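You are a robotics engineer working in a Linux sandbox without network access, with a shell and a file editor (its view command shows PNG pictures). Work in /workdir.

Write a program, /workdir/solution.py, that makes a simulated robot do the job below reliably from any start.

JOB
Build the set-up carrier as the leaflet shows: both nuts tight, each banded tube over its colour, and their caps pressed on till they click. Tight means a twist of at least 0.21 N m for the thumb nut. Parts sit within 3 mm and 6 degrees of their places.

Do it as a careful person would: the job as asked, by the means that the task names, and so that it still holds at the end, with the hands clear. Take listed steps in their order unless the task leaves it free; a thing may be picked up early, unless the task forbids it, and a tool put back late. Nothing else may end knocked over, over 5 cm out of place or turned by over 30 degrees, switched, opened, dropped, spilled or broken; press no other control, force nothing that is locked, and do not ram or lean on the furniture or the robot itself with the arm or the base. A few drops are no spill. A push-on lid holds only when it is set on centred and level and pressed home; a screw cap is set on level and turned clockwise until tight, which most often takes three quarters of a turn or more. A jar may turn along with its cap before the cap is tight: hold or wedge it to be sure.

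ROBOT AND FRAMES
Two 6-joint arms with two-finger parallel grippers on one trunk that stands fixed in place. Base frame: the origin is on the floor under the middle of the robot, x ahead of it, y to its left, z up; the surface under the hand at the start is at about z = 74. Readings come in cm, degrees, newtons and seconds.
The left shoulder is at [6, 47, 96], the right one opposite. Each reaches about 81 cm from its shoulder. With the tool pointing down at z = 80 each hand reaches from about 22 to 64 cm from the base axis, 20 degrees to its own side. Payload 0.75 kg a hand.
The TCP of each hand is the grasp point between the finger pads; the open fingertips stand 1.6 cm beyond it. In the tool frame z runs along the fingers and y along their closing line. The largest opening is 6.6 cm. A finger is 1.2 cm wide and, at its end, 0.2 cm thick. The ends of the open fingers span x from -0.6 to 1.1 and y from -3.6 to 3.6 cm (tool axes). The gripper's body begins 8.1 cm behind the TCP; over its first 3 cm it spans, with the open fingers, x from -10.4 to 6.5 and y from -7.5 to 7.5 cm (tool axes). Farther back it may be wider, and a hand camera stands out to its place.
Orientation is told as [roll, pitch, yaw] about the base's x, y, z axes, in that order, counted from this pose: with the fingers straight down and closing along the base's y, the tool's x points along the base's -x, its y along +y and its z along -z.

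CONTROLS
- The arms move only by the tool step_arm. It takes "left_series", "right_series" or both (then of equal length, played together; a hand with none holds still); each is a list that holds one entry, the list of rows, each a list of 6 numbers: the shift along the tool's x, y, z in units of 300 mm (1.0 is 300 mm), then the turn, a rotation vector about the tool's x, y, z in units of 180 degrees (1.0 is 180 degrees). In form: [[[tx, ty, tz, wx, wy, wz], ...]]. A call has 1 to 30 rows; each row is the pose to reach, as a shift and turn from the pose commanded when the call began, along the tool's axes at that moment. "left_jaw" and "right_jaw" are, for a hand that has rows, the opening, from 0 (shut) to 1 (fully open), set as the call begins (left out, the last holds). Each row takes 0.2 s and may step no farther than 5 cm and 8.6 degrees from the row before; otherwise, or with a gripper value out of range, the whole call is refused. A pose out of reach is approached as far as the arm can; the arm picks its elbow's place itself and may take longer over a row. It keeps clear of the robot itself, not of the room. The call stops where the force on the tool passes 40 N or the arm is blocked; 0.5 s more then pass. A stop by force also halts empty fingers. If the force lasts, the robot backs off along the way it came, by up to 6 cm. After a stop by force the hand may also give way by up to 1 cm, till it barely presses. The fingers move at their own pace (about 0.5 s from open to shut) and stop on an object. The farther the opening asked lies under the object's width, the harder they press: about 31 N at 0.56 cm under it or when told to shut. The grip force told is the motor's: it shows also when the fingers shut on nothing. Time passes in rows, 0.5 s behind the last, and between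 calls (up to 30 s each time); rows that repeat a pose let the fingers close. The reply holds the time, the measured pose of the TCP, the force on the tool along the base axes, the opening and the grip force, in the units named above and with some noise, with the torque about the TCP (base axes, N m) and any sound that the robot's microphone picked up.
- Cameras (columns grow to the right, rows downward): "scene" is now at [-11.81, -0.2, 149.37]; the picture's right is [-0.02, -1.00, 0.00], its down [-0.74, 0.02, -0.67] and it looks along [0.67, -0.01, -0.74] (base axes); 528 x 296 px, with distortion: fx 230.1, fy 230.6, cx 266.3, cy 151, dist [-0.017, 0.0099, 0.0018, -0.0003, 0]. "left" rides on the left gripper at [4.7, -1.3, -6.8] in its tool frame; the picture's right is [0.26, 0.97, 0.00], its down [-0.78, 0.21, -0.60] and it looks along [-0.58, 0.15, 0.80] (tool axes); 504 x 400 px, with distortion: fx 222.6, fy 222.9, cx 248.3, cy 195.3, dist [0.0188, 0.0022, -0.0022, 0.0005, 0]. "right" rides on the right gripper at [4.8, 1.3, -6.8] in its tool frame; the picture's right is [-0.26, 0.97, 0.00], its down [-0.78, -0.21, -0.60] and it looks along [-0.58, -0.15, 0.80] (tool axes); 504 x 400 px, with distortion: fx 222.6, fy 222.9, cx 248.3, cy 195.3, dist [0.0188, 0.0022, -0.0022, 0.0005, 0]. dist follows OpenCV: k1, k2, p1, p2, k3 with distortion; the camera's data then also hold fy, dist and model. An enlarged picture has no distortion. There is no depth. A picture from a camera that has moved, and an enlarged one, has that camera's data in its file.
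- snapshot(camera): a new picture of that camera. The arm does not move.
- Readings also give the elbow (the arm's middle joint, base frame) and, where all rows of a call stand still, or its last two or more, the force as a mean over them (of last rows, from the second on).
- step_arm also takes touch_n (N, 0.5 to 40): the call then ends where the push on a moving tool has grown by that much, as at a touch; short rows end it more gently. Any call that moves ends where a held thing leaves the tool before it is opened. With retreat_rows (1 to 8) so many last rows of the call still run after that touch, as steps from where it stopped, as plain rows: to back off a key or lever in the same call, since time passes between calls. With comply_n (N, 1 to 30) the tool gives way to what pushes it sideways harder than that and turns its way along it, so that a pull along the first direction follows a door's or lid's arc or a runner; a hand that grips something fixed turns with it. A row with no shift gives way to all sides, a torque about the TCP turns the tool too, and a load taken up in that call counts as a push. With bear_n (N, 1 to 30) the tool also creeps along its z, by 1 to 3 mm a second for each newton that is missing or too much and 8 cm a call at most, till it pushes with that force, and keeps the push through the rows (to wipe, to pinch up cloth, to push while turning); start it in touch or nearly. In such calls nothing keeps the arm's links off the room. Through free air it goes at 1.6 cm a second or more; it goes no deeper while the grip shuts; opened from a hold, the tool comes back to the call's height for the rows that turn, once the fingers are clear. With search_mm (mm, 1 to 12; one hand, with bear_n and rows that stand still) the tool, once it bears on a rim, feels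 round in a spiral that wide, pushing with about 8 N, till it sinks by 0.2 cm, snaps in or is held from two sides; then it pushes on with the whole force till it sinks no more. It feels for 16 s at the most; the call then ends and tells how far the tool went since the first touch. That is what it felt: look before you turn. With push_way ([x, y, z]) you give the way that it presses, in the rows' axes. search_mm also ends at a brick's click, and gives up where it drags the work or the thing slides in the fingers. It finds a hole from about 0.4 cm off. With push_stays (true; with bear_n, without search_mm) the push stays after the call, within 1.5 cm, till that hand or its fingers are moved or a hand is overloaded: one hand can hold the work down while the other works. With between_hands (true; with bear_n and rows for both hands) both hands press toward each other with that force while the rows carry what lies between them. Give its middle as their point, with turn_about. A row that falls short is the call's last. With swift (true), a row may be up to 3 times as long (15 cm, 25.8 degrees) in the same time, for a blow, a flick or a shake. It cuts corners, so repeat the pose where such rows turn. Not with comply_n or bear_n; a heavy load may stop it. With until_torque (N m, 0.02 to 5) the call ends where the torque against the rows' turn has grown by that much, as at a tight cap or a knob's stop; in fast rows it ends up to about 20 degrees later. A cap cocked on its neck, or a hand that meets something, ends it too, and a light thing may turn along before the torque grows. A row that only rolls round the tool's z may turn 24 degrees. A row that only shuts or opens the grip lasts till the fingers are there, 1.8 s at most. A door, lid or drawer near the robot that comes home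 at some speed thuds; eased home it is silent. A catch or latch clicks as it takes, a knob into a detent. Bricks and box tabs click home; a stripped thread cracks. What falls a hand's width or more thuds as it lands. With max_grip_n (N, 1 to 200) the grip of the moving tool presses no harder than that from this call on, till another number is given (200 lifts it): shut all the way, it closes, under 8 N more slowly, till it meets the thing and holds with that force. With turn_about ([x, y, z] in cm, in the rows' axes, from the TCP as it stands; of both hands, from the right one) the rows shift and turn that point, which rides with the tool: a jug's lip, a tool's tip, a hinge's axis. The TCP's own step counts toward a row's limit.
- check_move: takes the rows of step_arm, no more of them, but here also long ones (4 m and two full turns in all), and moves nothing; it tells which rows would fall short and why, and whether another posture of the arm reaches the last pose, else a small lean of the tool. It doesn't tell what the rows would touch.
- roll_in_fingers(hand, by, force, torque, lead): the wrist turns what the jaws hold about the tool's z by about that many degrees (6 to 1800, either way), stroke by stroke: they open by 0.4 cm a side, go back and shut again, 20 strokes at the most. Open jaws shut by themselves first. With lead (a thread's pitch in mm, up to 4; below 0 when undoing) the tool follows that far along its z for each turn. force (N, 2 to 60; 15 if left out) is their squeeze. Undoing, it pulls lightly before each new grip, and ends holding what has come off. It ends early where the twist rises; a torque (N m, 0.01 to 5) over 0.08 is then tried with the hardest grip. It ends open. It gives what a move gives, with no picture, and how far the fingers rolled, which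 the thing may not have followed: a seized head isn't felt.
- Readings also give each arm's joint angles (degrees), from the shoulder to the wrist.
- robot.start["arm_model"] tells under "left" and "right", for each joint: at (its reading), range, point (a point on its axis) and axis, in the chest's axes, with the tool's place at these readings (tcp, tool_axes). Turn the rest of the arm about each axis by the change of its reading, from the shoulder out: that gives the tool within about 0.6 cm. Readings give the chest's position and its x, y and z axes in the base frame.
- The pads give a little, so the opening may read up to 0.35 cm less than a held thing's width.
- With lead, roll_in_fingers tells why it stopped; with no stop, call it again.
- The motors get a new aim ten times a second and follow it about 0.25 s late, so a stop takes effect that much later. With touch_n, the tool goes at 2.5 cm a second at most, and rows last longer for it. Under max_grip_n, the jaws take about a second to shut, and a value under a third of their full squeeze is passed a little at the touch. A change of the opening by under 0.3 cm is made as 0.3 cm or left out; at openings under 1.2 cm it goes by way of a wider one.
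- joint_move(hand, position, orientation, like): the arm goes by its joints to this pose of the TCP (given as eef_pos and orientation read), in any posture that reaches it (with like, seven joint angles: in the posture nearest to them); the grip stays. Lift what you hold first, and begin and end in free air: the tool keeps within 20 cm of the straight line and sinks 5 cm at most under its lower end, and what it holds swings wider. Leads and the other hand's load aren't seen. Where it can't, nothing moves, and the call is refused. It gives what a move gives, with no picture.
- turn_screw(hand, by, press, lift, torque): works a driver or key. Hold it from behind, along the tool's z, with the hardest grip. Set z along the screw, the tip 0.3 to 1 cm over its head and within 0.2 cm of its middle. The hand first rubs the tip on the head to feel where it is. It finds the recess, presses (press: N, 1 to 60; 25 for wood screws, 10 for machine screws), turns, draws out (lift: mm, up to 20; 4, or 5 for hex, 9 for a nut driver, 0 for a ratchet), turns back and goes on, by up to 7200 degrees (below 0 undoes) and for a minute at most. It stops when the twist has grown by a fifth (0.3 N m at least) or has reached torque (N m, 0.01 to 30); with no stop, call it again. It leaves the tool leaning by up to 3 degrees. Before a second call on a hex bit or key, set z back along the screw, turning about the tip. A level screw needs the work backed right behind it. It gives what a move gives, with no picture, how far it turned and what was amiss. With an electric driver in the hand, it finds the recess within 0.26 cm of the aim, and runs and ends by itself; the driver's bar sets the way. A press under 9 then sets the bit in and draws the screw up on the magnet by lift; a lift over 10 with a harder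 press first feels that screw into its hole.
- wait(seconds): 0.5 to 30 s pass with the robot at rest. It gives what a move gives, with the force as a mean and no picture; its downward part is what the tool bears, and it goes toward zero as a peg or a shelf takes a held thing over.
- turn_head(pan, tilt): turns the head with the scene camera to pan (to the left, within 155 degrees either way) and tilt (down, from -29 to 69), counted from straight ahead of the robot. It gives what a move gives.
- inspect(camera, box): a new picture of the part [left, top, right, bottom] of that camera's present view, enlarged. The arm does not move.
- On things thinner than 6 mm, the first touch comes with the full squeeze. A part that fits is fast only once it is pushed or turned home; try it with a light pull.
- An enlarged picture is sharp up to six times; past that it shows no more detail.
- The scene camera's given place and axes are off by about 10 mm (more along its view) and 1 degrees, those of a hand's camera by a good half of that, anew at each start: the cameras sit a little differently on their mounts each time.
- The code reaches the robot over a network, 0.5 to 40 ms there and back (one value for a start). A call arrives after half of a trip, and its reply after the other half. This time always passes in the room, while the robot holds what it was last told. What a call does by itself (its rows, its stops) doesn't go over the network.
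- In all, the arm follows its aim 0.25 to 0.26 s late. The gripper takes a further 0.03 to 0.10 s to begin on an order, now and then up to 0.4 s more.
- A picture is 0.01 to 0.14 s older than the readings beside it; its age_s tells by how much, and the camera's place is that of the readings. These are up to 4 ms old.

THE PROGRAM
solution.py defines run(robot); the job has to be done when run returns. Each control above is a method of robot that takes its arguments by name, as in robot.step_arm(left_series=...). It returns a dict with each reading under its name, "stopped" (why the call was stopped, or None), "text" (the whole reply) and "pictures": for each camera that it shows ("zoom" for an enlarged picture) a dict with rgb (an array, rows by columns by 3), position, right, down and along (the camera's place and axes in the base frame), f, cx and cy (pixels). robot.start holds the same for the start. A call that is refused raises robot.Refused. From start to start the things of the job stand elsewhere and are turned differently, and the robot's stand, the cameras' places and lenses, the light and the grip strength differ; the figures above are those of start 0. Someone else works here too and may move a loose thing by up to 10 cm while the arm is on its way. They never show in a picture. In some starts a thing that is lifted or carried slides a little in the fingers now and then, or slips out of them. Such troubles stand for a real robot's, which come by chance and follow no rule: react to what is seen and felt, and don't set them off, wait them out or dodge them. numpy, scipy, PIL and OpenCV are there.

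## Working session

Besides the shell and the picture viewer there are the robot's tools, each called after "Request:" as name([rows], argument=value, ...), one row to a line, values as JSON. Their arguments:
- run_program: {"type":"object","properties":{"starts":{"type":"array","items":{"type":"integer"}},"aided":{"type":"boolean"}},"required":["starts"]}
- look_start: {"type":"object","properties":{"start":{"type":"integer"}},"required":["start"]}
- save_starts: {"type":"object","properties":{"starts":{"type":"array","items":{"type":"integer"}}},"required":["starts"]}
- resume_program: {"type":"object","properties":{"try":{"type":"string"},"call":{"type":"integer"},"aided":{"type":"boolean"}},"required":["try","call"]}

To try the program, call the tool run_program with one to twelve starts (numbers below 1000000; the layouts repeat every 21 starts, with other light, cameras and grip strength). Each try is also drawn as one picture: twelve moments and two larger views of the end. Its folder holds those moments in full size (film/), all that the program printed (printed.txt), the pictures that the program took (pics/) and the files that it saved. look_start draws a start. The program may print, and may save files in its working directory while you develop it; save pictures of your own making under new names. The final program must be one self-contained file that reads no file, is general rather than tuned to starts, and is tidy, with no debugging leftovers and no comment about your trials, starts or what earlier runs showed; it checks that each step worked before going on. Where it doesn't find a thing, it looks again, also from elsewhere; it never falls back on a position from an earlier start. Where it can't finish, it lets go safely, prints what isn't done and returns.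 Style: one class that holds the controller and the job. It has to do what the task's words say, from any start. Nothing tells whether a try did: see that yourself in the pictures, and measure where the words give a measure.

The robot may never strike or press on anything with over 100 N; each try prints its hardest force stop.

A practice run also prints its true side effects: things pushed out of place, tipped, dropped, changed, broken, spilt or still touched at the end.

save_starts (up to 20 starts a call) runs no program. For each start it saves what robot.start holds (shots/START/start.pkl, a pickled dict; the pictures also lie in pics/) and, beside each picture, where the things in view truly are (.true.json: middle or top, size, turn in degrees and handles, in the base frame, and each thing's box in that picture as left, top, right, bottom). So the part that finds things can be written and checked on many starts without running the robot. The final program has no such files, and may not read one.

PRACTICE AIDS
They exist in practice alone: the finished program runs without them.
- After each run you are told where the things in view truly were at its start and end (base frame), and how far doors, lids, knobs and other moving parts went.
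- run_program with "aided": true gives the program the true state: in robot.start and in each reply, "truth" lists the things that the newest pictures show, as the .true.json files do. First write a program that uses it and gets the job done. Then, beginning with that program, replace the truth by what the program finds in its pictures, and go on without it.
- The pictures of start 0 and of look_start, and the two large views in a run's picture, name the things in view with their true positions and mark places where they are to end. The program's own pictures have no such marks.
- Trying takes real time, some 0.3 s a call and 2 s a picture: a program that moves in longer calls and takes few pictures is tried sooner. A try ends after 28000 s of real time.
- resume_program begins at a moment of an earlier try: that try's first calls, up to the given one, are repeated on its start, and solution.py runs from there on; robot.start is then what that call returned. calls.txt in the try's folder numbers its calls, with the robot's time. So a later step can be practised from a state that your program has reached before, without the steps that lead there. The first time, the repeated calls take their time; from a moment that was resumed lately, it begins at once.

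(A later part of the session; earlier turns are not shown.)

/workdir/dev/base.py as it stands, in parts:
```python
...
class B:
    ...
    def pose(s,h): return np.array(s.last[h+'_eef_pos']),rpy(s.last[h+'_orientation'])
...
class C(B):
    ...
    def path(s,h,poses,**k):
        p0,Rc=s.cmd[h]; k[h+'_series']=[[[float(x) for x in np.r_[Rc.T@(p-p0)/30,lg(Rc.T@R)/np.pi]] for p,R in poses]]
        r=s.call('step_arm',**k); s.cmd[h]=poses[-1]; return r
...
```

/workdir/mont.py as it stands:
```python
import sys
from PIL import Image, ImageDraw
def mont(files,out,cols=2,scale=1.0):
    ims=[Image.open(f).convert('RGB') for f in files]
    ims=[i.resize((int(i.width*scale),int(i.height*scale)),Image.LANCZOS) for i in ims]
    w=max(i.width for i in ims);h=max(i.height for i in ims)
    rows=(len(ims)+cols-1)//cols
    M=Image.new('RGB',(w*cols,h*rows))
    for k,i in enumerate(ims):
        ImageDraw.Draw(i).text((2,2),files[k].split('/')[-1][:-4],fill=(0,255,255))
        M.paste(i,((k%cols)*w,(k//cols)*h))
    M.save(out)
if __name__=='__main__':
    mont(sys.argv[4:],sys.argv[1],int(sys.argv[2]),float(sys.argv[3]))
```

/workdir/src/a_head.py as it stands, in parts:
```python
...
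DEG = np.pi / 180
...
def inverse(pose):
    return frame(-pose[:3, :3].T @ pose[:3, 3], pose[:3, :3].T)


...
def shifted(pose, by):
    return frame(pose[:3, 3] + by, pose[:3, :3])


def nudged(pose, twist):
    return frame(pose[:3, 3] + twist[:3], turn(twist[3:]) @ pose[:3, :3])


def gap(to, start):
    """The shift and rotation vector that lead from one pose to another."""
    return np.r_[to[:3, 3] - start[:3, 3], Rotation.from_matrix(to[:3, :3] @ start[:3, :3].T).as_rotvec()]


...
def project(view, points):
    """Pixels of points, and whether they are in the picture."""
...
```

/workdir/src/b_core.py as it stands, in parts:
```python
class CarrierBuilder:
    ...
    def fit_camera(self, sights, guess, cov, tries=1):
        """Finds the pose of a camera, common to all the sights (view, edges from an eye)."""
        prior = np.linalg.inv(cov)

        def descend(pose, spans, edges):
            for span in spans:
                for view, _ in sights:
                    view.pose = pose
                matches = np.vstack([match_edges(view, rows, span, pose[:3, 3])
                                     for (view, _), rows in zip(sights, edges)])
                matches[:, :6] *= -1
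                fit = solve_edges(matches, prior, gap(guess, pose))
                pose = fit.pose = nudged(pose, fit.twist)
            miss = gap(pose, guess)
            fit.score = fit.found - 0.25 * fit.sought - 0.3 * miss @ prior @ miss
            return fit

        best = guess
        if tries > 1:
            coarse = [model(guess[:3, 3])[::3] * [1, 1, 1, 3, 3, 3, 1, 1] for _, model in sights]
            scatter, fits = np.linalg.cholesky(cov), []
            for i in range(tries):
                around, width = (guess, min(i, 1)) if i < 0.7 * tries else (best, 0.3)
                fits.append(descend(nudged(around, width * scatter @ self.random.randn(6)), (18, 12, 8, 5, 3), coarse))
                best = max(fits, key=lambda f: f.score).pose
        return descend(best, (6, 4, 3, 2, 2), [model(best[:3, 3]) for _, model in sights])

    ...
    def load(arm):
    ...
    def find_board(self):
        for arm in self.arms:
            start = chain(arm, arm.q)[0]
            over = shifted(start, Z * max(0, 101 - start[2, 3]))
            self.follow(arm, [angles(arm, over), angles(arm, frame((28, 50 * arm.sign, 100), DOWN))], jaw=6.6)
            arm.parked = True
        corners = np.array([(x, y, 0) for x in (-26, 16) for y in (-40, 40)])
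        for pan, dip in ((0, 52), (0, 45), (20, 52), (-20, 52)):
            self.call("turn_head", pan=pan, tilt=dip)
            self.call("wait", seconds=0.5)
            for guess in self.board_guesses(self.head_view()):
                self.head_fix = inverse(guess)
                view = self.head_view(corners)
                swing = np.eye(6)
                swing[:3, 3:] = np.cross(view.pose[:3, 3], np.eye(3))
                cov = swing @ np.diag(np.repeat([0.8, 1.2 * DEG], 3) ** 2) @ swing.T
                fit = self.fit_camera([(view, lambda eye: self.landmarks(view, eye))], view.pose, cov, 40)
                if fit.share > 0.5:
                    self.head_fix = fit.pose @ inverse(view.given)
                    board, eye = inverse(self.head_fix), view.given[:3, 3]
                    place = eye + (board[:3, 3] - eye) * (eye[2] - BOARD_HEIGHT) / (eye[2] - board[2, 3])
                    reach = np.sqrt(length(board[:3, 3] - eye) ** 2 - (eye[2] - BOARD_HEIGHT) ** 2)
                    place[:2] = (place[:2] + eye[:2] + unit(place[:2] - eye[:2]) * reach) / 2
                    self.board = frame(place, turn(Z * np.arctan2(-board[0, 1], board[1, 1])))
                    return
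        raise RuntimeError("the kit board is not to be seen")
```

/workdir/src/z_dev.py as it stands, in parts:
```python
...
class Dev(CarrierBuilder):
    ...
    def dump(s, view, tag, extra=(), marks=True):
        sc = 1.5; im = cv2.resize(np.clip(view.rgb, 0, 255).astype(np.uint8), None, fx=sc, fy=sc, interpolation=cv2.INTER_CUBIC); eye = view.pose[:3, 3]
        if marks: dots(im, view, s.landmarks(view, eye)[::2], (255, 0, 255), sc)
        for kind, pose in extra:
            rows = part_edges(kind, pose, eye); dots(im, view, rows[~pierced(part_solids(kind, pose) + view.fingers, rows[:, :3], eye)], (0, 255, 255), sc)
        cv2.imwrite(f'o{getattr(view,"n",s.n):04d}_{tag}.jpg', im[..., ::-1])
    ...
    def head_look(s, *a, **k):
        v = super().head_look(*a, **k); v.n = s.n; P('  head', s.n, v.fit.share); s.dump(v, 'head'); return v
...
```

```bash
cd /workdir && cut -c1-200 runs/009_start0/out.txt; for s in 6 13 14; do echo; grep -E "loose|Trace|Error|real" runs/009_start$s/out.txt | cut -c1-160; done
```

```text
[[ 1.  -0.   0.  47.3]
 [ 0.   1.   0.  -5.5]
 [ 0.   0.   1.  74.9]
 [ 0.   0.   0.   1. ]]
  head 7 0.6
  head 8 0.68
  loose cup [10.   23.2   2.75] [11.57 23.5  -0.9 ] ax[-0.  0.] t0 flat 0.73 0.65 ERR [ 0.97 -0.6  -0.85] true t0
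  loose cup [8.8  3.6  2.75] [ 8.86  3.75 -0.  ] ax[-0.  0.] t0 flat 0.72 0.6 ERR [-0.04 -0.35  0.05] true t0
  loose cup [-4.   31.6   2.75] [-3.43 31.91 -0.  ] ax[0. 0.] t0 flat 0.61 0.59 ERR [-0.13 -0.99  0.05] true t0
  loose cup [ 3.4  32.    2.75] [ 3.93 32.18 -0.  ] ax[ 0. -0.] t0 flat 0.6 0.5 ERR [-0.57 -1.12  0.05] true t0
  loose nut [-22.2  19.   -0.1] [-21.81  19.15  -0.89] ax[-26.3  -7.8] t29 TILTED 0.86 0.84 ERR [ 0.42 -0.46 -0.38] true t36
  loose cap [-19.8  -7.1   0.7] [-19.87  -7.05  -0.  ] ax[ 0. -0.] t0 flat 0.74 0.67 ERR [ 0.03  0.15 -0.  ] true t0
  loose cap [ 12.   -35.77  -0.2 ] [ 11.94 -35.69  -0.84] ax[ 12.4 -18.1] t22 TILTED 0.74 0.67 ERR [ 0.79 -0.51 -0.49] true t25
  loose cap [12.4 -8.7 -0.2] [12.54 -8.85 -0.79] ax[29.4 -0.1] t31 TILTED 0.73 0.62 ERR [ 0.7  -0.45 -0.59] true t32
  look 11 l 0.77/522 [-12.5   7.9  19.1] d [-1.95  0.73  0.26] [-2.89  4.02  1.02]
  look 13 l 0.81/470 [-8.6 14.7 18.4] d [-0.14  0.04 -0.04] [ 0.   -0.15  0.04]
  look 15 l 0.91/395 [-16.3  16.7  19.5] d [-0.04 -0.06  0.03] [-0.09  0.05  0.  ]
  look 17 l 0.85/430 [-17.4   4.9  16.3] d [ 0.11 -0.06 -0.04] [ 0.16 -0.2   0.02]
  look 19 l 0.85/457 [-7.5  7.  16.3] d [-0.02  0.02 -0.  ] [0.02 0.03 0.03]
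[-1.73 -0.15 -0.27  4.99  0.32 -1.04] [ 0.38 -0.01 -0.46] [-0.17 -0.42 -0.11] [-1.91  0.76 -0.09] [0.01 0.02 0.02 0.15 0.15 0.23]
  settle 22 True 2 [ 0.08 -0.13  0.22] -> [ 0.03 -0.04 -0.09] [-0.31 -0.08 -0.15]
  settle 28 True 5 [-0.03 -0.02 -0.19] -> [ 0.01 -0.07  0.  ] [-0.23  0.03  0.19]
  settle 31 True 2 [-0.09  0.01 -0.3 ] -> [0.05 0.01 0.11] [-0.13 -0.46 -0.13]
  settle 36 True 4 [ 0.02 -0.11  0.42] -> [ 0.01 -0.01 -0.04] [-0.17 -0.22  0.15]
  settle 38 True 1 [-0.06  0.15 -0.31] -> [ 0.03  0.01 -0.05] [ 0.36  0.22 -0.08]
  settle 43 True 4 [ 0.   -0.05  0.29] -> [-0.05  0.04 -0.03] [ 0.17  0.47 -0.03]
  settle 46 True 2 [ 0.17  0.19 -0.35] -> [ 0.05  0.01 -0.06] [-0.14 -0.09  0.07]
  settle 49 True 2 [ 0.23 -0.08  0.41] -> [-0.05 -0.03  0.12] [ 0.23 -0.42 -0.22]
  settle 52 True 2 [ 0.03  0.27 -0.61] -> [ 0.02 -0.08 -0.05] [-0.28  0.26  0.09]
  settle 55 True 2 [0.12 0.05 0.38] -> [0.   0.05 0.13] [ 0.47 -0.24 -0.25]
  settle 60 True 4 [0.14 0.03 0.14] -> [ 0.   -0.08  0.11] [ 0.11  0.22 -0.06]
  settle 62 True 1 [ 0.2  -0.09  0.23] -> [ 0.05 -0.02  0.01] [ 0.18 -0.04 -0.14]
  look 63 l 0.84/464 [-5.7  9.1 10.4] d [-0.03 -0.01 -0.02] [ 0.02 -0.03 -0.03]
  look 66 r 0.82/529 [-12.8  -6.8  18.3] d [-1.73  0.45 -0.08] [ 0.72  0.53 -1.12]
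  look 68 r 0.82/478 [ -8.5 -13.6  18. ] d [-0.05  0.02 -0.01] [ 0.01 -0.09  0.  ]
  look 70 r 0.86/352 [-16.1 -15.3  19.2] d [ 0.02 -0.02  0.01] [-0.   -0.04 -0.07]
  look 72 r 0.89/482 [-17.8  -3.7  15.8] d [-0.    0.02 -0.01] [-0.06 -0.02  0.05]
  look 74 r 0.86/419 [-7.5 -6.1 15.5] d [-0.01 -0.02  0.02] [-0.02 -0.   -0.06]
[-0.03 -0.31  0.14  0.75 -0.04  0.93] [ 0.9  -0.25 -0.68] [-0.29  0.13  0.38] [-1.55  0.34 -0.21] [0.01 0.02 0.02 0.13 0.14 0.2 ]
  settle 77 True 2 [-0.13  0.22  0.46] -> [-0.02  0.05  0.03] [ 0.29  0.23 -0.67]
  settle 81 True 3 [0.14 0.18 0.2 ] -> [0.01 0.06 0.04] [ 0.02 -0.03  0.15]
  settle 82 True 0 [-0.01  0.07 -0.12] -> [-0.01  0.07 -0.12] [-0.25  0.13 -0.08]
  settle 83 True 0 [-0.05 -0.01  0.08] -> [-0.05 -0.01  0.08] [-0.19  0.32 -0.11]
  settle 86 True 2 [-0.14 -0.15 -0.48] -> [ 0.02 -0.01  0.02] [ 0.03 -0.42  0.42]
  settle 89 True 2 [-0.07  0.07  0.13] -> [ 0.01  0.03 -0.06] [ 0.5  -0.01 -0.1 ]
  settle 94 True 4 [0.07 0.11 0.19] -> [-0.04 -0.04 -0.02] [0.35 0.42 0.07]
  settle 97 True 2 [0.07 0.34 0.3 ] -> [-0.04  0.03 -0.04] [-0.2   0.33 -0.35]
  settle 100 True 2 [-0.22 -0.27 -0.34] -> [-0.06  0.02 -0.07] [-0.18  0.07 -0.12]
  settle 103 True 2 [0.06 0.11 0.25] -> [-0.02  0.06 -0.03] [ 0.02 -0.43 -0.13]
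  settle 106 True 2 [-0.06 -0.12 -0.2 ] -> [ 0.04 -0.01  0.02] [ 0.03  0.13 -0.49]
  settle 108 True 1 [0.09 0.15 0.2 ] -> [-0.02  0.06  0.01] [ 0.29 -0.05  0.13]
  look 109 r 0.85/429 [-6.2 -7.7 11.3] d [ 0.03 -0.01  0.01] [ 0.01 -0.02 -0.02]
real 138.76 cpu 11.44 calls 109

  loose cup [-21.    12.4    2.75] [-21.16  12.41  -0.  ] ax[-0.1  0.1] t0 flat 0.76 0.62 ERR [ 0.04 -0.19  0.05] true t0
  loose cup [-6.8  22.8   2.75] [-6.56 22.96 -0.  ] ax[-0.  0.] t0 flat 0.74 0.65 ERR [-0.06 -0.54  0.05] true t0
  loose cup [13.36 29.44  1.85] [13.38 29.72 -1.04] ax[15.6  1.8] t16 TILTED 0.82 0.75 ERR [ 1.03 -0.39 -0.8 ] true t15
  loose cup [-21.2   29.2    2.75] [-21.17  29.23  -0.  ] ax[0.  0.1] t0 flat 0.72 0.61 ERR [ 0.04 -0.67  0.05] true t0
  loose nut [-17.2  22.4   0.8] [-17.58  22.11  -0.  ] ax[-0.  0.] t0 flat 0.78 0.81 ERR [ 0.12 -0.49 -0.  ] true t0
  loose nut [-2.8 29.6  0.8] [-3.18 29.46 -0.  ] ax[0. 0.] t0 flat 0.76 0.82 ERR [ 0.02 -0.74 -0.  ] true t0
  loose cap [-12.4 -33.1   0.7] [-12.36 -33.15  -0.  ] ax[ 0. -0.] t0 flat 0.8 0.75 ERR [-0.06  0.15 -0.  ] true t0
  loose cap [-20.8 -21.1   0.7] [-20.86 -21.17  -0.  ] ax[ 0. -0.] t0 flat 0.81 0.74 ERR [-0.06  0.23 -0.  ] true t0
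  loose cap [-19.6  -0.3   0.7] [-19.8   -0.34  -0.  ] ax[-0.  0.] t0 flat 0.77 0.7 ERR [-0.    0.06 -0.  ] true t0
  loose cap [-18.4 -32.3   0.7] [-18.38 -32.16  -0.  ] ax[ 0. -0.] t0 flat 0.8 0.75 ERR [-0.08  0.24 -0.  ] true t0
real 145.94 cpu 10.97 calls 126

  loose cup [ 9.   -0.3   2.75] [ 9.44 -0.27 -0.  ] ax[-0.  0.] t0 flat 0.81 0.72 ERR [0.13 0.03 0.05] true t0
  loose cup [-14.    30.6    2.75] [-13.74  30.75  -0.  ] ax[-0. -0.] t0 flat 0.8 0.73 ERR [0.06 0.05 0.05] true t0
  loose cup [-0.8  32.53  2.75] [-0.38 32.68 -0.  ] ax[-0. -0.] t0 flat 0.8 0.72 ERR [0.12 0.08 0.05] true t0
  loose cup [-23.    24.2    1.85] [-22.16  24.3   -0.63] ax[-15.4  -0.7] t16 TILTED 0.79 0.66 ERR [ 0.3   0.17 -0.38] true t15
  loose nut [-22.8   4.4  -0.1] [-22.33   4.57  -0.8 ] ax[-26.9  -4.6] t28 TILTED 0.84 0.83 ERR [-0.    0.11 -0.4 ] true t42
  loose nut [-22.4  33.2  -0.1] [-22.05  33.48  -0.78] ax[-26.7 -21.5] t37 TILTED 0.82 0.84 ERR [ 0.07  0.08 -0.54] true t59
  loose cap [-20.8  -8.7   0.7] [-20.63  -8.61  -0.  ] ax[-0.  0.] t0 flat 0.81 0.74 ERR [-0.03 -0.01 -0.  ] true t0
  loose cap [ -6.8 -12.3   0.7] [ -6.9  -12.21  -0.  ] ax[0. 0.] t0 flat 0.8 0.75 ERR [ 0.   -0.01 -0.  ] true t0
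  loose cap [-20.6 -24.3   0.7] [-20.41 -24.49  -0.  ] ax[0. 0.] t0 flat 0.8 0.75 ERR [-0.01  0.01 -0.  ] true t0
  loose cap [-20.4 -36.7  -0.2] [-20.77 -36.52  -0.9 ] ax[ 0. -0.] t0 flat 0.77 0.72 ERR [ 0.03 -0.02 -0.  ] true t0
real 140.42 cpu 11.67 calls 115

  loose cup [-21.4  14.    2.3] [-21.26  13.91  -0.  ] ax[-0. -0.] t0 flat 0.78 0.65 ERR [0.04 0.01 0.05] true t0
  loose cup [10.67 -1.5   2.45] [10.29 -1.39 -0.  ] ax[-0. -0.] t0 flat 0.79 0.71 ERR [0.09 0.01 0.05] true t0
  loose cup [-12.4   32.4    2.75] [-11.83  32.64  -0.  ] ax[-0. -0.] t0 flat 0.8 0.72 ERR [0.06 0.04 0.05] true t0
  loose cup [-2.8  23.6   2.75] [-2.93 23.53 -0.  ] ax[-0. -0.] t0 flat 0.81 0.75 ERR [0.07 0.03 0.05] true t0
  loose nut [-15.   21.2   0.8] [-15.26  21.2   -0.  ] ax[-0. -0.] t0 flat 0.79 0.79 ERR [ 0.04 -0.   -0.  ] true t0
  loose nut [-22.8  31.6  -0.1] [-21.83  31.07  -0.08] ax[-52.6  22.8] t90 TILTED 0.79 0.81 ERR [ 0.33  0.19 -0.58] true t90
  loose cap [-20.  -19.1   0.7] [-20.   -18.99  -0.  ] ax[ 0. -0.] t0 flat 0.81 0.75 ERR [ 0.    0.01 -0.  ] true t0
  loose cap [  8.  -19.5   0.7] [  7.8  -19.49  -0.  ] ax[ 0. -0.] t0 flat 0.78 0.73 ERR [ 0.    0.01 -0.  ] true t0
  loose cap [ -7.6 -32.7   0.7] [ -7.49 -32.58  -0.  ] ax[ 0. -0.] t0 flat 0.81 0.77 ERR [ 0.01  0.02 -0.  ] true t0
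  loose cap [ -2.  -35.9  -0.2] [ -2.16 -35.57  -0.45] ax[ 28.8 -47.1] t75 TILTED 0.78 0.71 ERR [ 0.59 -0.35 -0.67] true t28
real 136.06 cpu 11.43 calls 112
```

```bash
cd /workdir && ls runs/009_start0 | head -50; python3 mont.py v/a.png 2 1 runs/009_start0/o0007_head.jpg runs/009_start0/o0008_head.jpg
```

```text
calls.txt
film
film.png
log.pkl
o0007_cup5.jpg
o0007_cup6.jpg
o0007_cup7.jpg
o0007_cup8.jpg
o0007_head.jpg
o0007_nut9.jpg
o0008_cap10.jpg
o0008_cap11.jpg
o0008_cap12.jpg
o0008_head.jpg
o0011_look.jpg
o0013_look.jpg
o0015_look.jpg
o0017_look.jpg
o0019_look.jpg
o0063_look.jpg
o0066_look.jpg
o0068_look.jpg
o0070_look.jpg
o0072_look.jpg
o0074_look.jpg
o0109_look.jpg
out.txt
pics
printed.txt
solution.py
```

View /workdir/v/a.png

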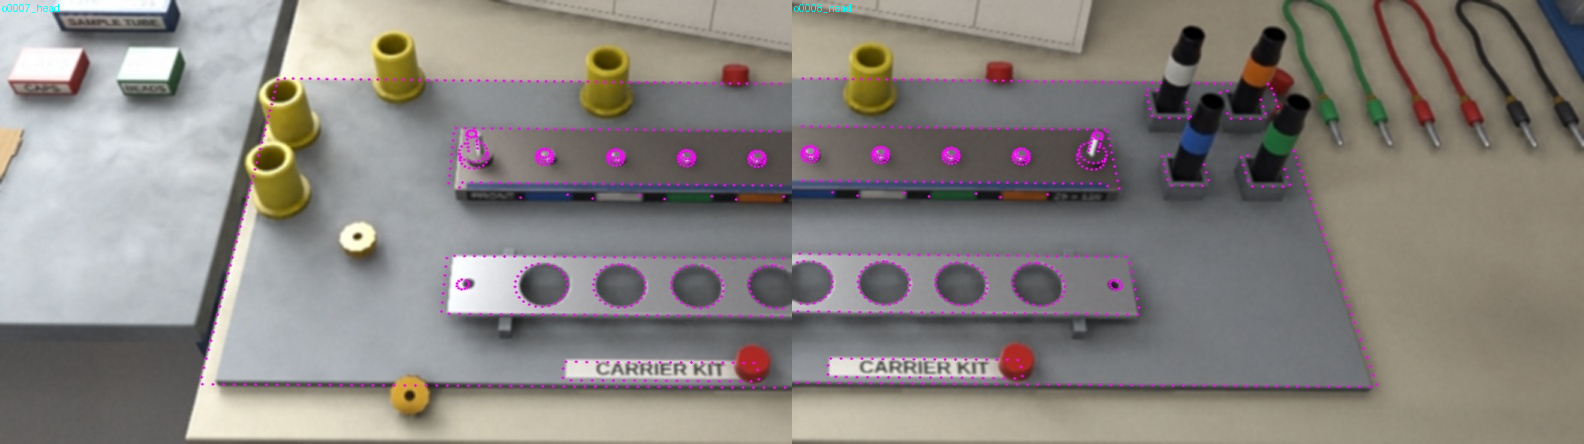

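```bash
cd /workdir && cat > rp.py <<'EOF'
import pickle, sys, os, subprocess, numpy as np
def load_src(x=None):
    src=''.join(open('/workdir/src/'+f).read() for f in sorted(os.listdir('/workdir/src')) if f[0] in 'abcdefgh' and f[1]=='_')+open('/workdir/src/z_dev.py').read()
    os.makedirs('/workdir/v/rp',exist_ok=True); os.chdir('/workdir/v/rp')
    open('/workdir/v/rp/_s.py','w').write(src); sys.path.insert(0,'/workdir/v/rp')
    import _s; _s._f=sys.stdout; return _s
class Replay:
    class Refused(Exception): pass
    def __init__(s,run):
        s.log=pickle.load(open(f'/workdir/runs/{run}/log.pkl','rb')); s.start=s.log[0][2]; s.i=0
    def __getattr__(s,name):
        def f(**k):
            s.i+=1
            while s.log[s.i][0]!=name: s.i+=1
            return s.log[s.i][2]
        return f
EOF
cat > dev/t1.py <<'EOF'
import sys; sys.path.insert(0,'/workdir')
from rp import *
S=load_src()
for st in (0,6,13,14):
    r=Replay(f'009_start{st}'); d=S.Dev(r); d.find_board()
    T=[t for t in r.start['truth'] if t['name']=='carrier kit board'][0]['centre']
    print(st,S.inverse(d.head_fix)[:3,3]-[T[0]+5,T[1],74.9], d.board[:3,3]-[T[0]+5,T[1],74.9])
    v=d.head_look(-26,15,-2,39); v2=d.head_look(-26,15,-39.5,2)
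    if st==0:
        uv=S.project(v,np.array([[-8.6,24.6,1.6]]))[0][0].astype(int); print(v.rgb[uv[1]-14:uv[1]+16:2,uv[0]+5].round(), v.balance)
EOF
python3 dev/t1.py
```

```text
0 [-1.66  0.5   0.17] [-1.7  0.5  0. ]
  head 7 0.6
  head 8 0.68
[[164. 166. 168.]
 [166. 166. 166.]
 [182. 179. 164.]
 [247. 246. 214.]
 [254. 254. 218.]
 [255. 255. 219.]
 [251. 250. 216.]
 [238. 237. 200.]
 [252. 252. 214.]
 [255. 255. 214.]
 [255. 255. 214.]
 [211. 205. 163.]
 [ 99.  83.  37.]
 [ 83.  64.  23.]
 [ 79.  67.  47.]] [0.98 1.   1.03]
6 [-1.01  0.32  0.16] [-1.01  0.32  0.  ]
  head 7 0.66
  head 8 0.73
13 [-1.2   0.96  1.03] [-1.32  0.95  0.  ]
  head 7 0.84
  head 8 0.84
14 [0.56 0.48 0.86] [0.41 0.49 0.  ]
  head 7 0.85
  head 8 0.83
```

```bash
cd /workdir && python3 - <<'EOF'
import re
p='src/b_core.py'; s=open(p).read()
s=s.replace("""                cov = swing @ np.diag(np.repeat([0.8, 1.2 * DEG], 3) ** 2) @ swing.T
""","""                cov = swing @ np.diag(np.repeat([0.8, 1.2 * DEG], 3) ** 2) @ swing.T
                cov[:3, :3] += 2.5 ** 2 * np.outer(view.pose[:3, 2], view.pose[:3, 2])
""")
open(p,'w').write(s)
EOF
python3 dev/t1.py | grep -v '^ \['
```

```text
0 [-1.66  0.5   0.17] [-1.7  0.5  0. ]
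  head 7 0.6
  head 8 0.68
[[164. 166. 168.]
6 [-1.01  0.32  0.16] [-1.02  0.32  0.  ]
  head 7 0.66
  head 8 0.73
13 [-1.21  0.96  1.04] [-1.33  0.95  0.  ]
  head 7 0.84
  head 8 0.84
14 [0.56 0.48 0.87] [0.41 0.49 0.  ]
  head 7 0.85
  head 8 0.83
```

```bash
cd /workdir && cat > dev/t1.py <<'EOF'
import sys; sys.path.insert(0,'/workdir')
from rp import *
S=load_src()
for st in (0,6,13,14):
    r=Replay(f'009_start{st}'); d=S.Dev(r)
    of=d.fit_camera
    def fc(sights,guess,cov,tries=1):
        f=of(sights,guess,cov,tries); v=sights[0][0]; v.pose=f.pose; print(f.share,S.gap(f.pose,guess), v.focal, v.centre, v.size, v.dist); d.dump(v,f'fc{st}'); return f
    d.fit_camera=fc
    d.find_board()
    v=d.head_look(-26,15,-2,39); v2=d.head_look(-26,15,-39.5,2)
    for c,k,rr in r.log[:9]:
        if c=='inspect': print(k, {a:b for a,b in rr['pictures']['zoom'].items() if a!='rgb'})
        if c=='snapshot': print(k, {a:b for a,b in rr['pictures']['scene'].items() if a!='rgb'})
EOF
python3 dev/t1.py; python3 mont.py v/a.png 2 1 v/rp/o0006_fc0.jpg v/rp/o0006_fc6.jpg
```

```text
0.63499256347001 [-1.78  1.8  -1.9  -0.02 -0.03 -0.  ] [518.7 518.7] [229.1 123.7] [528 296] [0. 0. 0. 0. 0.]
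0.6023375028944009 [ 0.07  0.07 -0.34  0.   -0.   -0.  ] [707.6 707.6] [390.2 127.1] [528 296] [0. 0. 0. 0. 0.]
  head 7 0.6
0.6798719014917645 [-0.05  0.1   0.61  0.    0.    0.  ] [710. 710.] [ 37.8 125.5] [528 296] [0. 0. 0. 0. 0.]
  head 8 0.68
{'camera': 'scene'} {'position': array([-12.27,   0.  , 148.75]), 'right': array([ 0., -1.,  0.]), 'down': array([-0.79, -0.  , -0.62]), 'along': array([ 0.62,  0.  , -0.79]), 'f': 230.1, 'cx': 266.3, 'cy': 151.0, 'fy': 230.6, 'dist': array([-0.02,  0.01,  0.  , -0.  ,  0.  ]), 'model': 'radial', 'age_s': 0.052}
{'camera': 'scene', 'box': [165, 97, 398, 227]} {'position': array([-12.27,   0.  , 148.75]), 'right': array([ 0., -1.,  0.]), 'down': array([-0.79, -0.  , -0.62]), 'along': array([ 0.62,  0.  , -0.79]), 'f': 518.7, 'cx': 229.1, 'cy': 123.7, 'age_s': 0.048}
{'camera': 'scene', 'box': [140, 110, 311, 206]} {'position': array([-12.27,   0.  , 148.75]), 'right': array([ 0., -1.,  0.]), 'down': array([-0.79, -0.  , -0.62]), 'along': array([ 0.62,  0.  , -0.79]), 'f': 707.6, 'cx': 390.2, 'cy': 127.1, 'age_s': 0.047}
{'camera': 'scene', 'box': [254, 111, 424, 206]} {'position': array([-12.27,   0.  , 148.75]), 'right': array([ 0., -1.,  0.]), 'down': array([-0.79, -0.  , -0.62]), 'along': array([ 0.62,  0.  , -0.79]), 'f': 710.0, 'cx': 37.8, 'cy': 125.5, 'age_s': 0.05}
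0.7048297660957041 [-1.43 -0.23 -1.72 -0.01 -0.02  0.01] [562.5 562.5] [322.9 169.6] [528 296] [0. 0. 0. 0. 0.]
0.6627681826537798 [-0.08  0.12 -0.21 -0.   -0.   -0.  ] [790.1 790.1] [532.2 193.2] [528 296] [0. 0. 0. 0. 0.]
  head 7 0.66
0.7278481741188424 [-0.13 -0.11  0.54  0.    0.    0.  ] [801.7 801.7] [167.1 195.4] [528 296] [0. 0. 0. 0. 0.]
  head 8 0.73
{'camera': 'scene'} {'position': array([-12.26,  -0.01, 148.76]), 'right': array([-0., -1.,  0.]), 'down': array([-0.79,  0.  , -0.62]), 'along': array([ 0.62, -0.  , -0.79]), 'f': 214.2, 'cx': 266.3, 'cy': 151.0, 'fy': 214.7, 'dist': array([-0.02,  0.01,  0.  , -0.  ,  0.  ]), 'model': 'radial', 'age_s': 0.038}
{'camera': 'scene', 'box': [144, 87, 344, 199]} {'position': array([-12.26,  -0.01, 148.76]), 'right': array([-0., -1.,  0.]), 'down': array([-0.79,  0.  , -0.62]), 'along': array([ 0.62, -0.  , -0.79]), 'f': 562.5, 'cx': 322.9, 'cy': 169.6, 'age_s': 0.025}
{'camera': 'scene', 'box': [123, 99, 265, 179]} {'position': array([-12.26,  -0.01, 148.76]), 'right': array([-0., -1.,  0.]), 'down': array([-0.79,  0.  , -0.62]), 'along': array([ 0.62, -0.  , -0.79]), 'f': 790.1, 'cx': 532.2, 'cy': 193.2, 'age_s': 0.027}
{'camera': 'scene', 'box': [222, 99, 362, 178]} {'position': array([-12.26,  -0.01, 148.76]), 'right': array([-0., -1.,  0.]), 'down': array([-0.79,  0.  , -0.62]), 'along': array([ 0.62, -0.  , -0.79]), 'f': 801.7, 'cx': 167.1, 'cy': 195.4, 'age_s': 0.02}
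0.8058419021652204 [ 0.57  3.35 -1.02 -0.02 -0.   -0.03] [545.2 545.2] [301.3 149.5] [528 296] [0. 0. 0. 0. 0.]
0.8396521080601049 [ 0.01  0.05  0.04 -0.    0.   -0.  ] [738.2 738.2] [489.8 166.8] [528 296] [0. 0. 0. 0. 0.]
  head 7 0.84
0.844158172692965 [-0.01  0.04 -0.02 -0.   -0.   -0.  ] [739. 739.] [133.1 163.6] [528 296] [0. 0. 0. 0. 0.]
  head 8 0.84
{'camera': 'scene'} {'position': array([-12.27,  -0.  , 148.74]), 'right': array([-0., -1.,  0.]), 'down': array([-0.79,  0.  , -0.61]), 'along': array([ 0.61, -0.  , -0.79]), 'f': 246.1, 'cx': 266.3, 'cy': 151.0, 'fy': 246.7, 'dist': array([-0.02,  0.01,  0.  , -0.  ,  0.  ]), 'model': 'radial', 'age_s': 0.041}
{'camera': 'scene', 'box': [131, 84, 368, 217]} {'position': array([-12.27,  -0.  , 148.74]), 'right': array([-0., -1.,  0.]), 'down': array([-0.79,  0.  , -0.61]), 'along': array([ 0.61, -0.  , -0.79]), 'f': 545.2, 'cx': 301.3, 'cy': 149.5, 'age_s': 0.047}
{'camera': 'scene', 'box': [104, 96, 279, 194]} {'position': array([-12.27,  -0.  , 148.74]), 'right': array([-0., -1.,  0.]), 'down': array([-0.79,  0.  , -0.61]), 'along': array([ 0.61, -0.  , -0.79]), 'f': 738.2, 'cx': 489.8, 'cy': 166.8, 'age_s': 0.033}
{'camera': 'scene', 'box': [222, 97, 397, 195]} {'position': array([-12.27,  -0.  , 148.74]), 'right': array([-0., -1.,  0.]), 'down': array([-0.79,  0.  , -0.61]), 'along': array([ 0.61, -0.  , -0.79]), 'f': 739.0, 'cx': 133.1, 'cy': 163.6, 'age_s': 0.033}
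0.8154438023745662 [ 0.99 -0.77 -0.43  0.    0.01  0.02] [534. 534.] [227.  132.3] [528 296] [0. 0. 0. 0. 0.]
0.8526533299646188 [ 0.01  0.02  0.05  0.    0.   -0.  ] [704.4 704.4] [384.9 138.7] [528 296] [0. 0. 0. 0. 0.]
  head 7 0.85
0.8270797508841998 [ 0.    0.01 -0.02 -0.   -0.    0.  ] [706.6 706.6] [ 40.1 143.9] [528 296] [0. 0. 0. 0. 0.]
  head 8 0.83
{'camera': 'scene'} {'position': array([-12.26,   0.  , 148.76]), 'right': array([ 0., -1.,  0.]), 'down': array([-0.79, -0.  , -0.62]), 'along': array([ 0.62,  0.  , -0.79]), 'f': 215.6, 'cx': 266.3, 'cy': 151.0, 'fy': 216.1, 'dist': array([-0.02,  0.01,  0.  , -0.  ,  0.  ]), 'model': 'radial', 'age_s': 0.105}
{'camera': 'scene', 'box': [175, 98, 387, 217]} {'position': array([-12.26,   0.  , 148.76]), 'right': array([ 0., -1.,  0.]), 'down': array([-0.79, -0.  , -0.62]), 'along': array([ 0.62,  0.  , -0.79]), 'f': 534.0, 'cx': 227.0, 'cy': 132.3, 'age_s': 0.092}
{'camera': 'scene', 'box': [149, 109, 310, 199]} {'position': array([-12.26,   0.  , 148.76]), 'right': array([ 0., -1.,  0.]), 'down': array([-0.79, -0.  , -0.62]), 'along': array([ 0.62,  0.  , -0.79]), 'f': 704.4, 'cx': 384.9, 'cy': 138.7, 'age_s': 0.102}
{'camera': 'scene', 'box': [254, 108, 414, 197]} {'position': array([-12.26,   0.  , 148.76]), 'right': array([ 0., -1.,  0.]), 'down': array([-0.79, -0.  , -0.62]), 'along': array([ 0.62,  0.  , -0.79]), 'f': 706.6, 'cx': 40.1, 'cy': 143.9, 'age_s': 0.095}
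```

View /workdir/v/a.png

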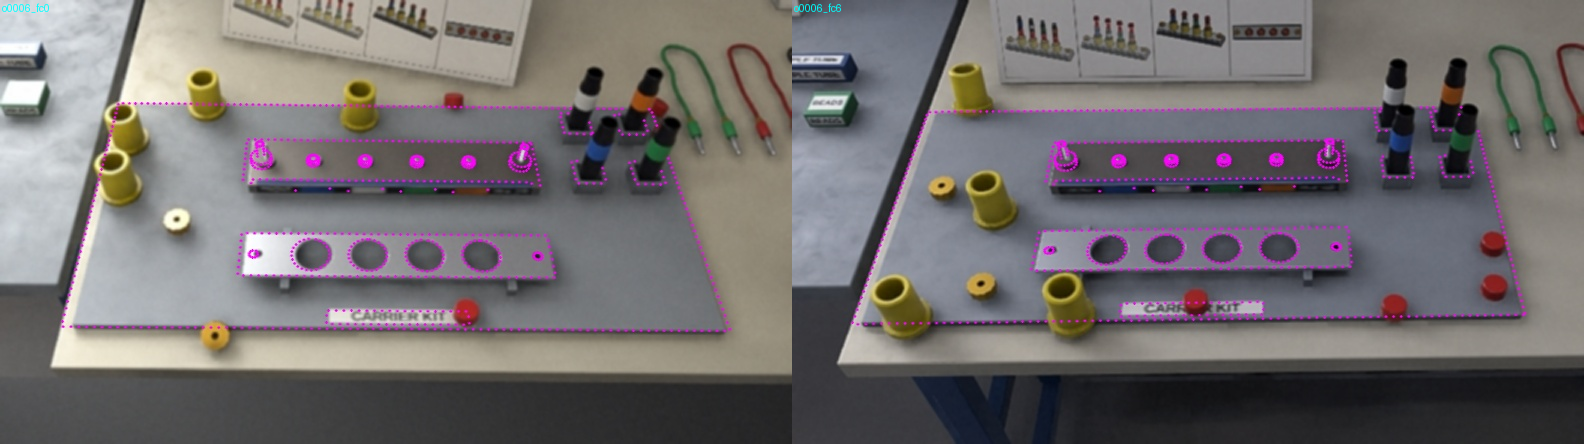

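```bash
cd /workdir && cat > dev/t1.py <<'EOF'
import sys; sys.path.insert(0,'/workdir')
from rp import *
S=load_src()
for st in (0,6):
    r=Replay(f'009_start{st}'); d=S.Dev(r)
    of=d.fit_camera
    def fc(sights,guess,cov,tries=1):
        f=of(sights,guess,cov,tries); v=sights[0][0]
        for k in (1,4,100):
          for dz in (0,1,2,3):
            g=S.shifted(f.pose,-dz*f.pose[:3,2]); f2=of(sights,g,cov*k,1); f2=of(sights,f2.pose,cov*k,1); print(k,dz,round(f2.share,2),round(f2.score),S.gap(f2.pose,f.pose)[:3],S.gap(f2.pose,guess)[:3],S.gap(f2.pose,guess)[3:]/S.DEG,S.inverse(f2.pose@S.inverse(v.given))[:3,3])
        print(np.sqrt(np.linalg.eigvalsh(cov)))
        return f
    d.fit_camera=fc
    d.find_board()
EOF
python3 dev/t1.py
```

```text
1 0 0.63 194 [-0.02  0.12 -0.05] [-1.8   1.93 -1.95] [-1.2  -1.55 -0.29] [47.33 -5.51 75.08]
1 1 0.63 193 [-0.02  0.1  -0.05] [-1.8   1.9  -1.95] [-1.19 -1.55 -0.29] [47.33 -5.5  75.07]
1 2 0.8 276 [ 0.31 -1.44  2.47] [-1.47  0.36  0.57] [-0.21 -0.43  0.45] [48.33 -5.98 73.85]
1 3 0.8 276 [ 0.31 -1.42  2.47] [-1.47  0.38  0.57] [-0.22 -0.43  0.44] [48.33 -5.97 73.85]
4 0 0.63 194 [-0.03  0.14 -0.05] [-1.8   1.94 -1.95] [-1.2  -1.55 -0.3 ] [47.33 -5.51 75.08]
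4 1 0.63 194 [-0.02  0.12 -0.04] [-1.8   1.92 -1.94] [-1.2  -1.55 -0.29] [47.33 -5.51 75.07]
4 2 0.8 275 [ 0.31 -1.44  2.47] [-1.47  0.36  0.57] [-0.21 -0.43  0.45] [48.33 -5.98 73.85]
4 3 0.8 276 [ 0.31 -1.43  2.48] [-1.47  0.37  0.58] [-0.22 -0.43  0.45] [48.33 -5.98 73.85]
100 0 0.63 194 [-0.02  0.08 -0.06] [-1.8   1.88 -1.96] [-1.18 -1.56 -0.28] [47.32 -5.51 75.08]
100 1 0.63 193 [-0.03  0.09 -0.05] [-1.8   1.89 -1.95] [-1.18 -1.55 -0.28] [47.32 -5.51 75.08]
100 2 0.8 276 [ 0.31 -1.42  2.48] [-1.47  0.38  0.58] [-0.22 -0.43  0.44] [48.33 -5.97 73.84]
100 3 0.8 276 [ 0.31 -1.43  2.48] [-1.47  0.38  0.58] [-0.22 -0.42  0.45] [48.33 -5.97 73.84]
[0.01 0.01 0.02 2.14 2.15 2.63]
1 0 0.71 225 [-0.01 -0.02 -0.03] [-1.45 -0.25 -1.75] [-0.55 -1.33  0.73] [57.98  9.32 75.07]
1 1 0.7 225 [-0.01 -0.03 -0.05] [-1.45 -0.26 -1.77] [-0.54 -1.33  0.74] [57.97  9.32 75.07]
1 2 0.83 284 [ 0.14 -1.97  1.6 ] [-1.3  -2.2  -0.12] [ 0.36 -0.63  1.51] [58.83  9.16 74.19]
1 3 0.83 284 [ 0.14 -1.97  1.6 ] [-1.3  -2.2  -0.12] [ 0.36 -0.63  1.51] [58.83  9.16 74.19]
4 0 0.71 225 [-0.01 -0.03 -0.04] [-1.45 -0.25 -1.77] [-0.54 -1.33  0.73] [57.97  9.32 75.07]
4 1 0.71 225 [-0.01 -0.01 -0.04] [-1.45 -0.24 -1.77] [-0.55 -1.33  0.73] [57.97  9.32 75.07]
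4 2 0.83 284 [ 0.14 -1.97  1.6 ] [-1.3  -2.2  -0.12] [ 0.36 -0.63  1.51] [58.83  9.16 74.19]
4 3 0.83 284 [ 0.14 -1.97  1.6 ] [-1.3  -2.2  -0.12] [ 0.36 -0.63  1.51] [58.83  9.16 74.19]
100 0 0.71 226 [-0.01 -0.04 -0.05] [-1.45 -0.27 -1.77] [-0.54 -1.33  0.74] [57.97  9.32 75.08]
100 1 0.7 225 [-0.01 -0.01 -0.03] [-1.45 -0.24 -1.76] [-0.55 -1.33  0.73] [57.98  9.32 75.07]
100 2 0.83 285 [ 0.14 -1.97  1.6 ] [-1.3  -2.2  -0.12] [ 0.36 -0.63  1.51] [58.83  9.16 74.19]
100 3 0.83 284 [ 0.14 -1.97  1.6 ] [-1.3  -2.2  -0.12] [ 0.36 -0.63  1.51] [58.83  9.16 74.19]
[0.01 0.01 0.02 2.23 2.29 2.68]
```

```bash
cd /workdir && python3 - <<'EOF'
p='src/b_core.py'; s=open(p).read()
old=s[s.index("            scatter, fits = np.linalg.cholesky(cov), []"):s.index("        return descend(best, (6, 4, 3, 2, 2)")]
new='''            fits = [descend(nudged(guess, min(i, 1) * np.linalg.cholesky(cov) @ self.random.randn(6)),
                            (18, 12, 8, 5, 3), coarse) for i in range(tries)]
            top = max(fits, key=lambda f: f.score)
            for _ in range(min(tries, 30)):
                scatter = np.linalg.cholesky(np.linalg.inv(top.info / (4 * top.found + 1) + prior))
                fit = descend(nudged(top.pose, scatter @ self.random.randn(6)), (7, 5, 4, 3), coarse)
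                top = max(top, fit, key=lambda f: f.score)
            best = top.pose
'''
s=s.replace(old,new)
open(p,'w').write(s)
EOF
cat > dev/t1.py <<'EOF'
import sys; sys.path.insert(0,'/workdir')
from rp import *
S=load_src()
for st in (0,6,13,14):
  for seed in range(3):
    r=Replay(f'009_start{st}'); d=S.Dev(r); d.random.seed(seed); d.find_board()
    T=[t for t in r.start['truth'] if t['name']=='carrier kit board'][0]['centre']
    print(st,S.inverse(d.head_fix)[:3,3]-[T[0]+5,T[1],74.9], d.board[:3,3]-[T[0]+5,T[1],74.9])
EOF
python3 dev/t1.py; python3 mont.py v/a.png 2 1 runs/009_start0/o0013_look.jpg runs/009_start0/o0015_look.jpg runs/009_start14/o0015_look.jpg runs/009_start13/o0015_look.jpg
```

```text
0 [-0.67  0.03 -1.06] [-0.46  0.01  0.  ]
0 [-0.67  0.03 -1.05] [-0.47  0.01  0.  ]
0 [-0.67  0.03 -1.05] [-0.47  0.01  0.  ]
6 [-0.17  0.16 -0.71] [-0.14  0.16  0.  ]
6 [-0.16  0.16 -0.72] [-0.14  0.16  0.  ]
6 [-0.17  0.16 -0.71] [-0.14  0.16  0.  ]
13 [-1.21  0.96  1.04] [-1.33  0.95  0.  ]
13 [-1.21  0.96  1.04] [-1.33  0.95  0.  ]
13 [-1.21  0.96  1.04] [-1.33  0.95  0.  ]
14 [0.56 0.48 0.87] [0.41 0.49 0.  ]
14 [0.56 0.48 0.87] [0.41 0.49 0.  ]
14 [0.55 0.48 0.87] [0.41 0.49 0.  ]
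```

View /workdir/v/a.png

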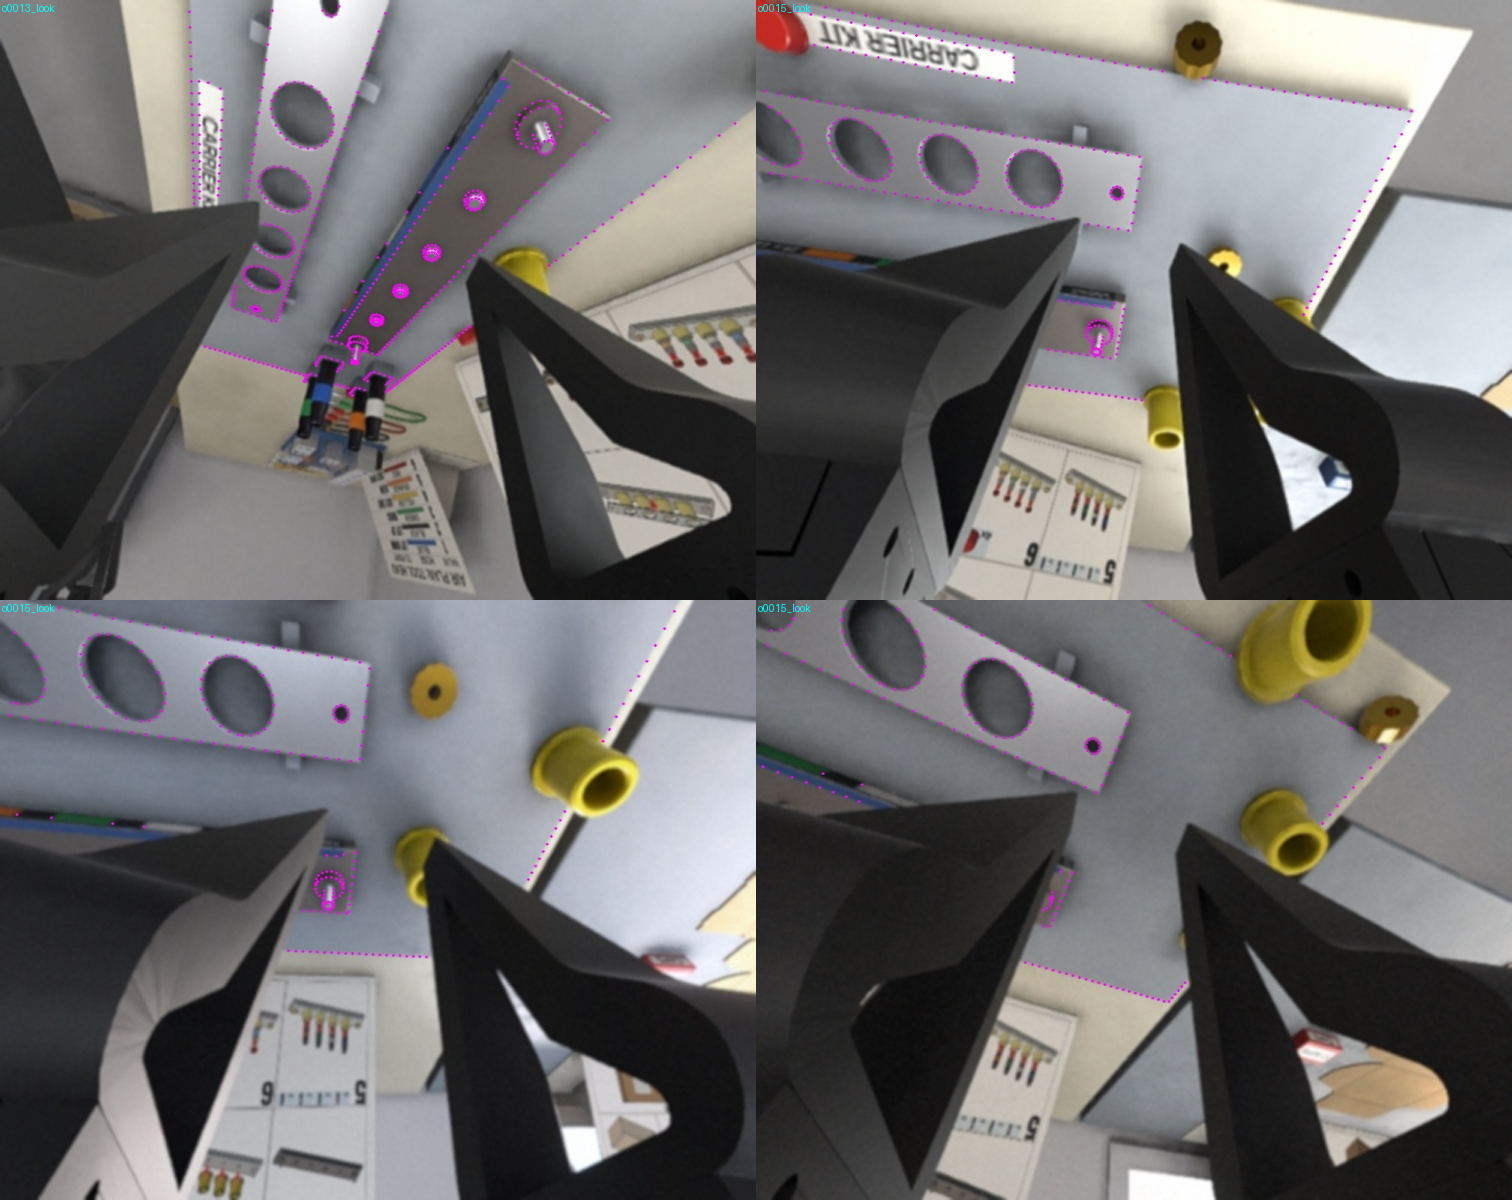

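```bash
cd /workdir && python3 - <<'EOF'
import pickle
s=pickle.load(open('shots/0/start.pkl','rb'))
print(s['arm_model']['left']['range'], s['arm_model']['right']['range'])
L=pickle.load(open('runs/009_start0/log.pkl','rb'))
for t in L[0][2]['truth']: print(t)
print(L[30][2]['text'])
EOF
```

```text
[[-175.0, 175.0], [-104.0, 70.0], [0.0, 0.0], [2.0, 178.0], [-175.0, 175.0], [-105.0, 126.0], [-175.0, 175.0]] [[-175.0, 175.0], [-104.0, 70.0], [0.0, 0.0], [2.0, 178.0], [-175.0, 175.0], [-105.0, 126.0], [-175.0, 175.0]]
{'name': 'short yellow cup', 'centre': [59.6, 18.1, 77.6], 'size': [5.0, 5.0, 5.5], 'yaw': 177.0, 'tilt': 0, 'foot_top_z': [74.9, 80.4]}
{'name': 'short yellow cup', 'centre': [45.7, 26.9, 77.6], 'size': [5.0, 5.0, 5.5], 'yaw': -20.0, 'tilt': 0, 'foot_top_z': [74.9, 80.4]}
{'name': 'short yellow cup', 'centre': [53.5, 27.3, 77.6], 'size': [5.0, 5.0, 5.5], 'yaw': 15.0, 'tilt': 0, 'foot_top_z': [74.9, 80.4]}
{'name': 'short yellow cup', 'centre': [57.9, -1.9, 77.6], 'size': [5.0, 5.0, 5.5], 'yaw': -67.0, 'tilt': 0, 'foot_top_z': [74.9, 80.4]}
{'name': 'keeper plate', 'centre': [35.5, -6.0, 76.6], 'size': [34.0, 5.6, 0.6], 'yaw': -90.0, 'tilt': 0, 'foot_top_z': [76.3, 76.9]}
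{'name': 'blue-banded master tube', 'centre': [47.5, -29.5, 80.4], 'size': [2.5, 2.4, 11.0], 'yaw': -90.0, 'tilt': 0, 'foot_top_z': [74.9, 85.9]}
{'name': 'white-banded master tube', 'centre': [55.5, -29.5, 80.4], 'size': [2.5, 2.4, 11.0], 'yaw': -90.0, 'tilt': 0, 'foot_top_z': [74.9, 85.9]}
{'name': 'green-banded master tube', 'centre': [47.5, -36.5, 80.4], 'size': [2.5, 2.4, 11.0], 'yaw': -90.0, 'tilt': 0, 'foot_top_z': [74.9, 85.9]}
{'name': 'orange-banded master tube', 'centre': [55.5, -36.5, 80.4], 'size': [2.5, 2.4, 11.0], 'yaw': -90.0, 'tilt': 0, 'foot_top_z': [74.9, 85.9]}
{'name': 'thumb nut', 'centre': [26.4, 13.5, 75.1], 'size': [3.0, 3.0, 1.6], 'yaw': -103.0, 'tilt': 36, 'foot_top_z': [73.3, 76.9]}
{'name': 'thumb nut', 'centre': [40.4, 19.3, 75.7], 'size': [3.0, 3.0, 1.6], 'yaw': -71.0, 'tilt': 0, 'foot_top_z': [74.9, 76.5]}
{'name': 'small red cap', 'centre': [61.2, -14.4, 75.3], 'size': [2.8, 2.8, 1.4], 'yaw': 116.0, 'tilt': 32, 'foot_top_z': [73.7, 76.9]}
{'name': 'small red cap', 'centre': [29.1, -13.2, 75.6], 'size': [2.8, 2.8, 1.4], 'yaw': -131.0, 'tilt': 0, 'foot_top_z': [74.9, 76.3]}
{'name': 'small red cap', 'centre': [60.3, -41.4, 75.2], 'size': [2.8, 2.8, 1.4], 'yaw': -16.0, 'tilt': 25, 'foot_top_z': [73.7, 76.7]}
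{'name': 'small red cap', 'centre': [55.2, -40.8, 75.6], 'size': [2.8, 2.8, 1.4], 'yaw': -5.0, 'tilt': 0, 'foot_top_z': [74.9, 76.3]}
{'name': 'carrier kit board', 'centre': [44.0, -6.0, 75.5], 'size': [70.0, 33.0, 3.1], 'yaw': -90.0, 'tilt': 0, 'foot_top_z': [74.0, 77.1]}
t: 43.2
left_eef_pos: [41.68, 1.62, 85.96]
left_orientation: [4.7, -24.9, -56.3]
left_wrist_force: [2.5, -4.0, -3.6]
left_wrist_torque: [0.1, 0.07, -0.01]
left_opening: 6.6
left_grasp_force: 0.2
left_joint angles: [53.0, 35.4, 0.0, 80.3, -5.2, 39.4, 1.0]
left_elbow: [19.4, 29.3, 117.0]
right_eef_pos: [27.97, -50.1, 100.11]
right_orientation: [-0.2, -0.6, -0.2]
right_wrist_force: [0.9, 1.1, -0.1]
right_wrist_torque: [0.0, 0.01, -0.05]
right_opening: 6.6
right_grasp_force: 0.2
right_joint angles: [-8.0, -25.5, 0.0, 126.2, -0.1, 78.7, -7.8]
right_elbow: [-1.48, -46.02, 125.6]
left joints allow a turn about the tool's z of: [170.0, -170.0]
chest position: [0.0, 0.0, 95.99]
chest axes: [[1.0, 0.0, 0.0], [0.0, 1.0, 0.0], [0.0, 0.0, 1.0]]
head pan, tilt: [0.0, 52.0]
```

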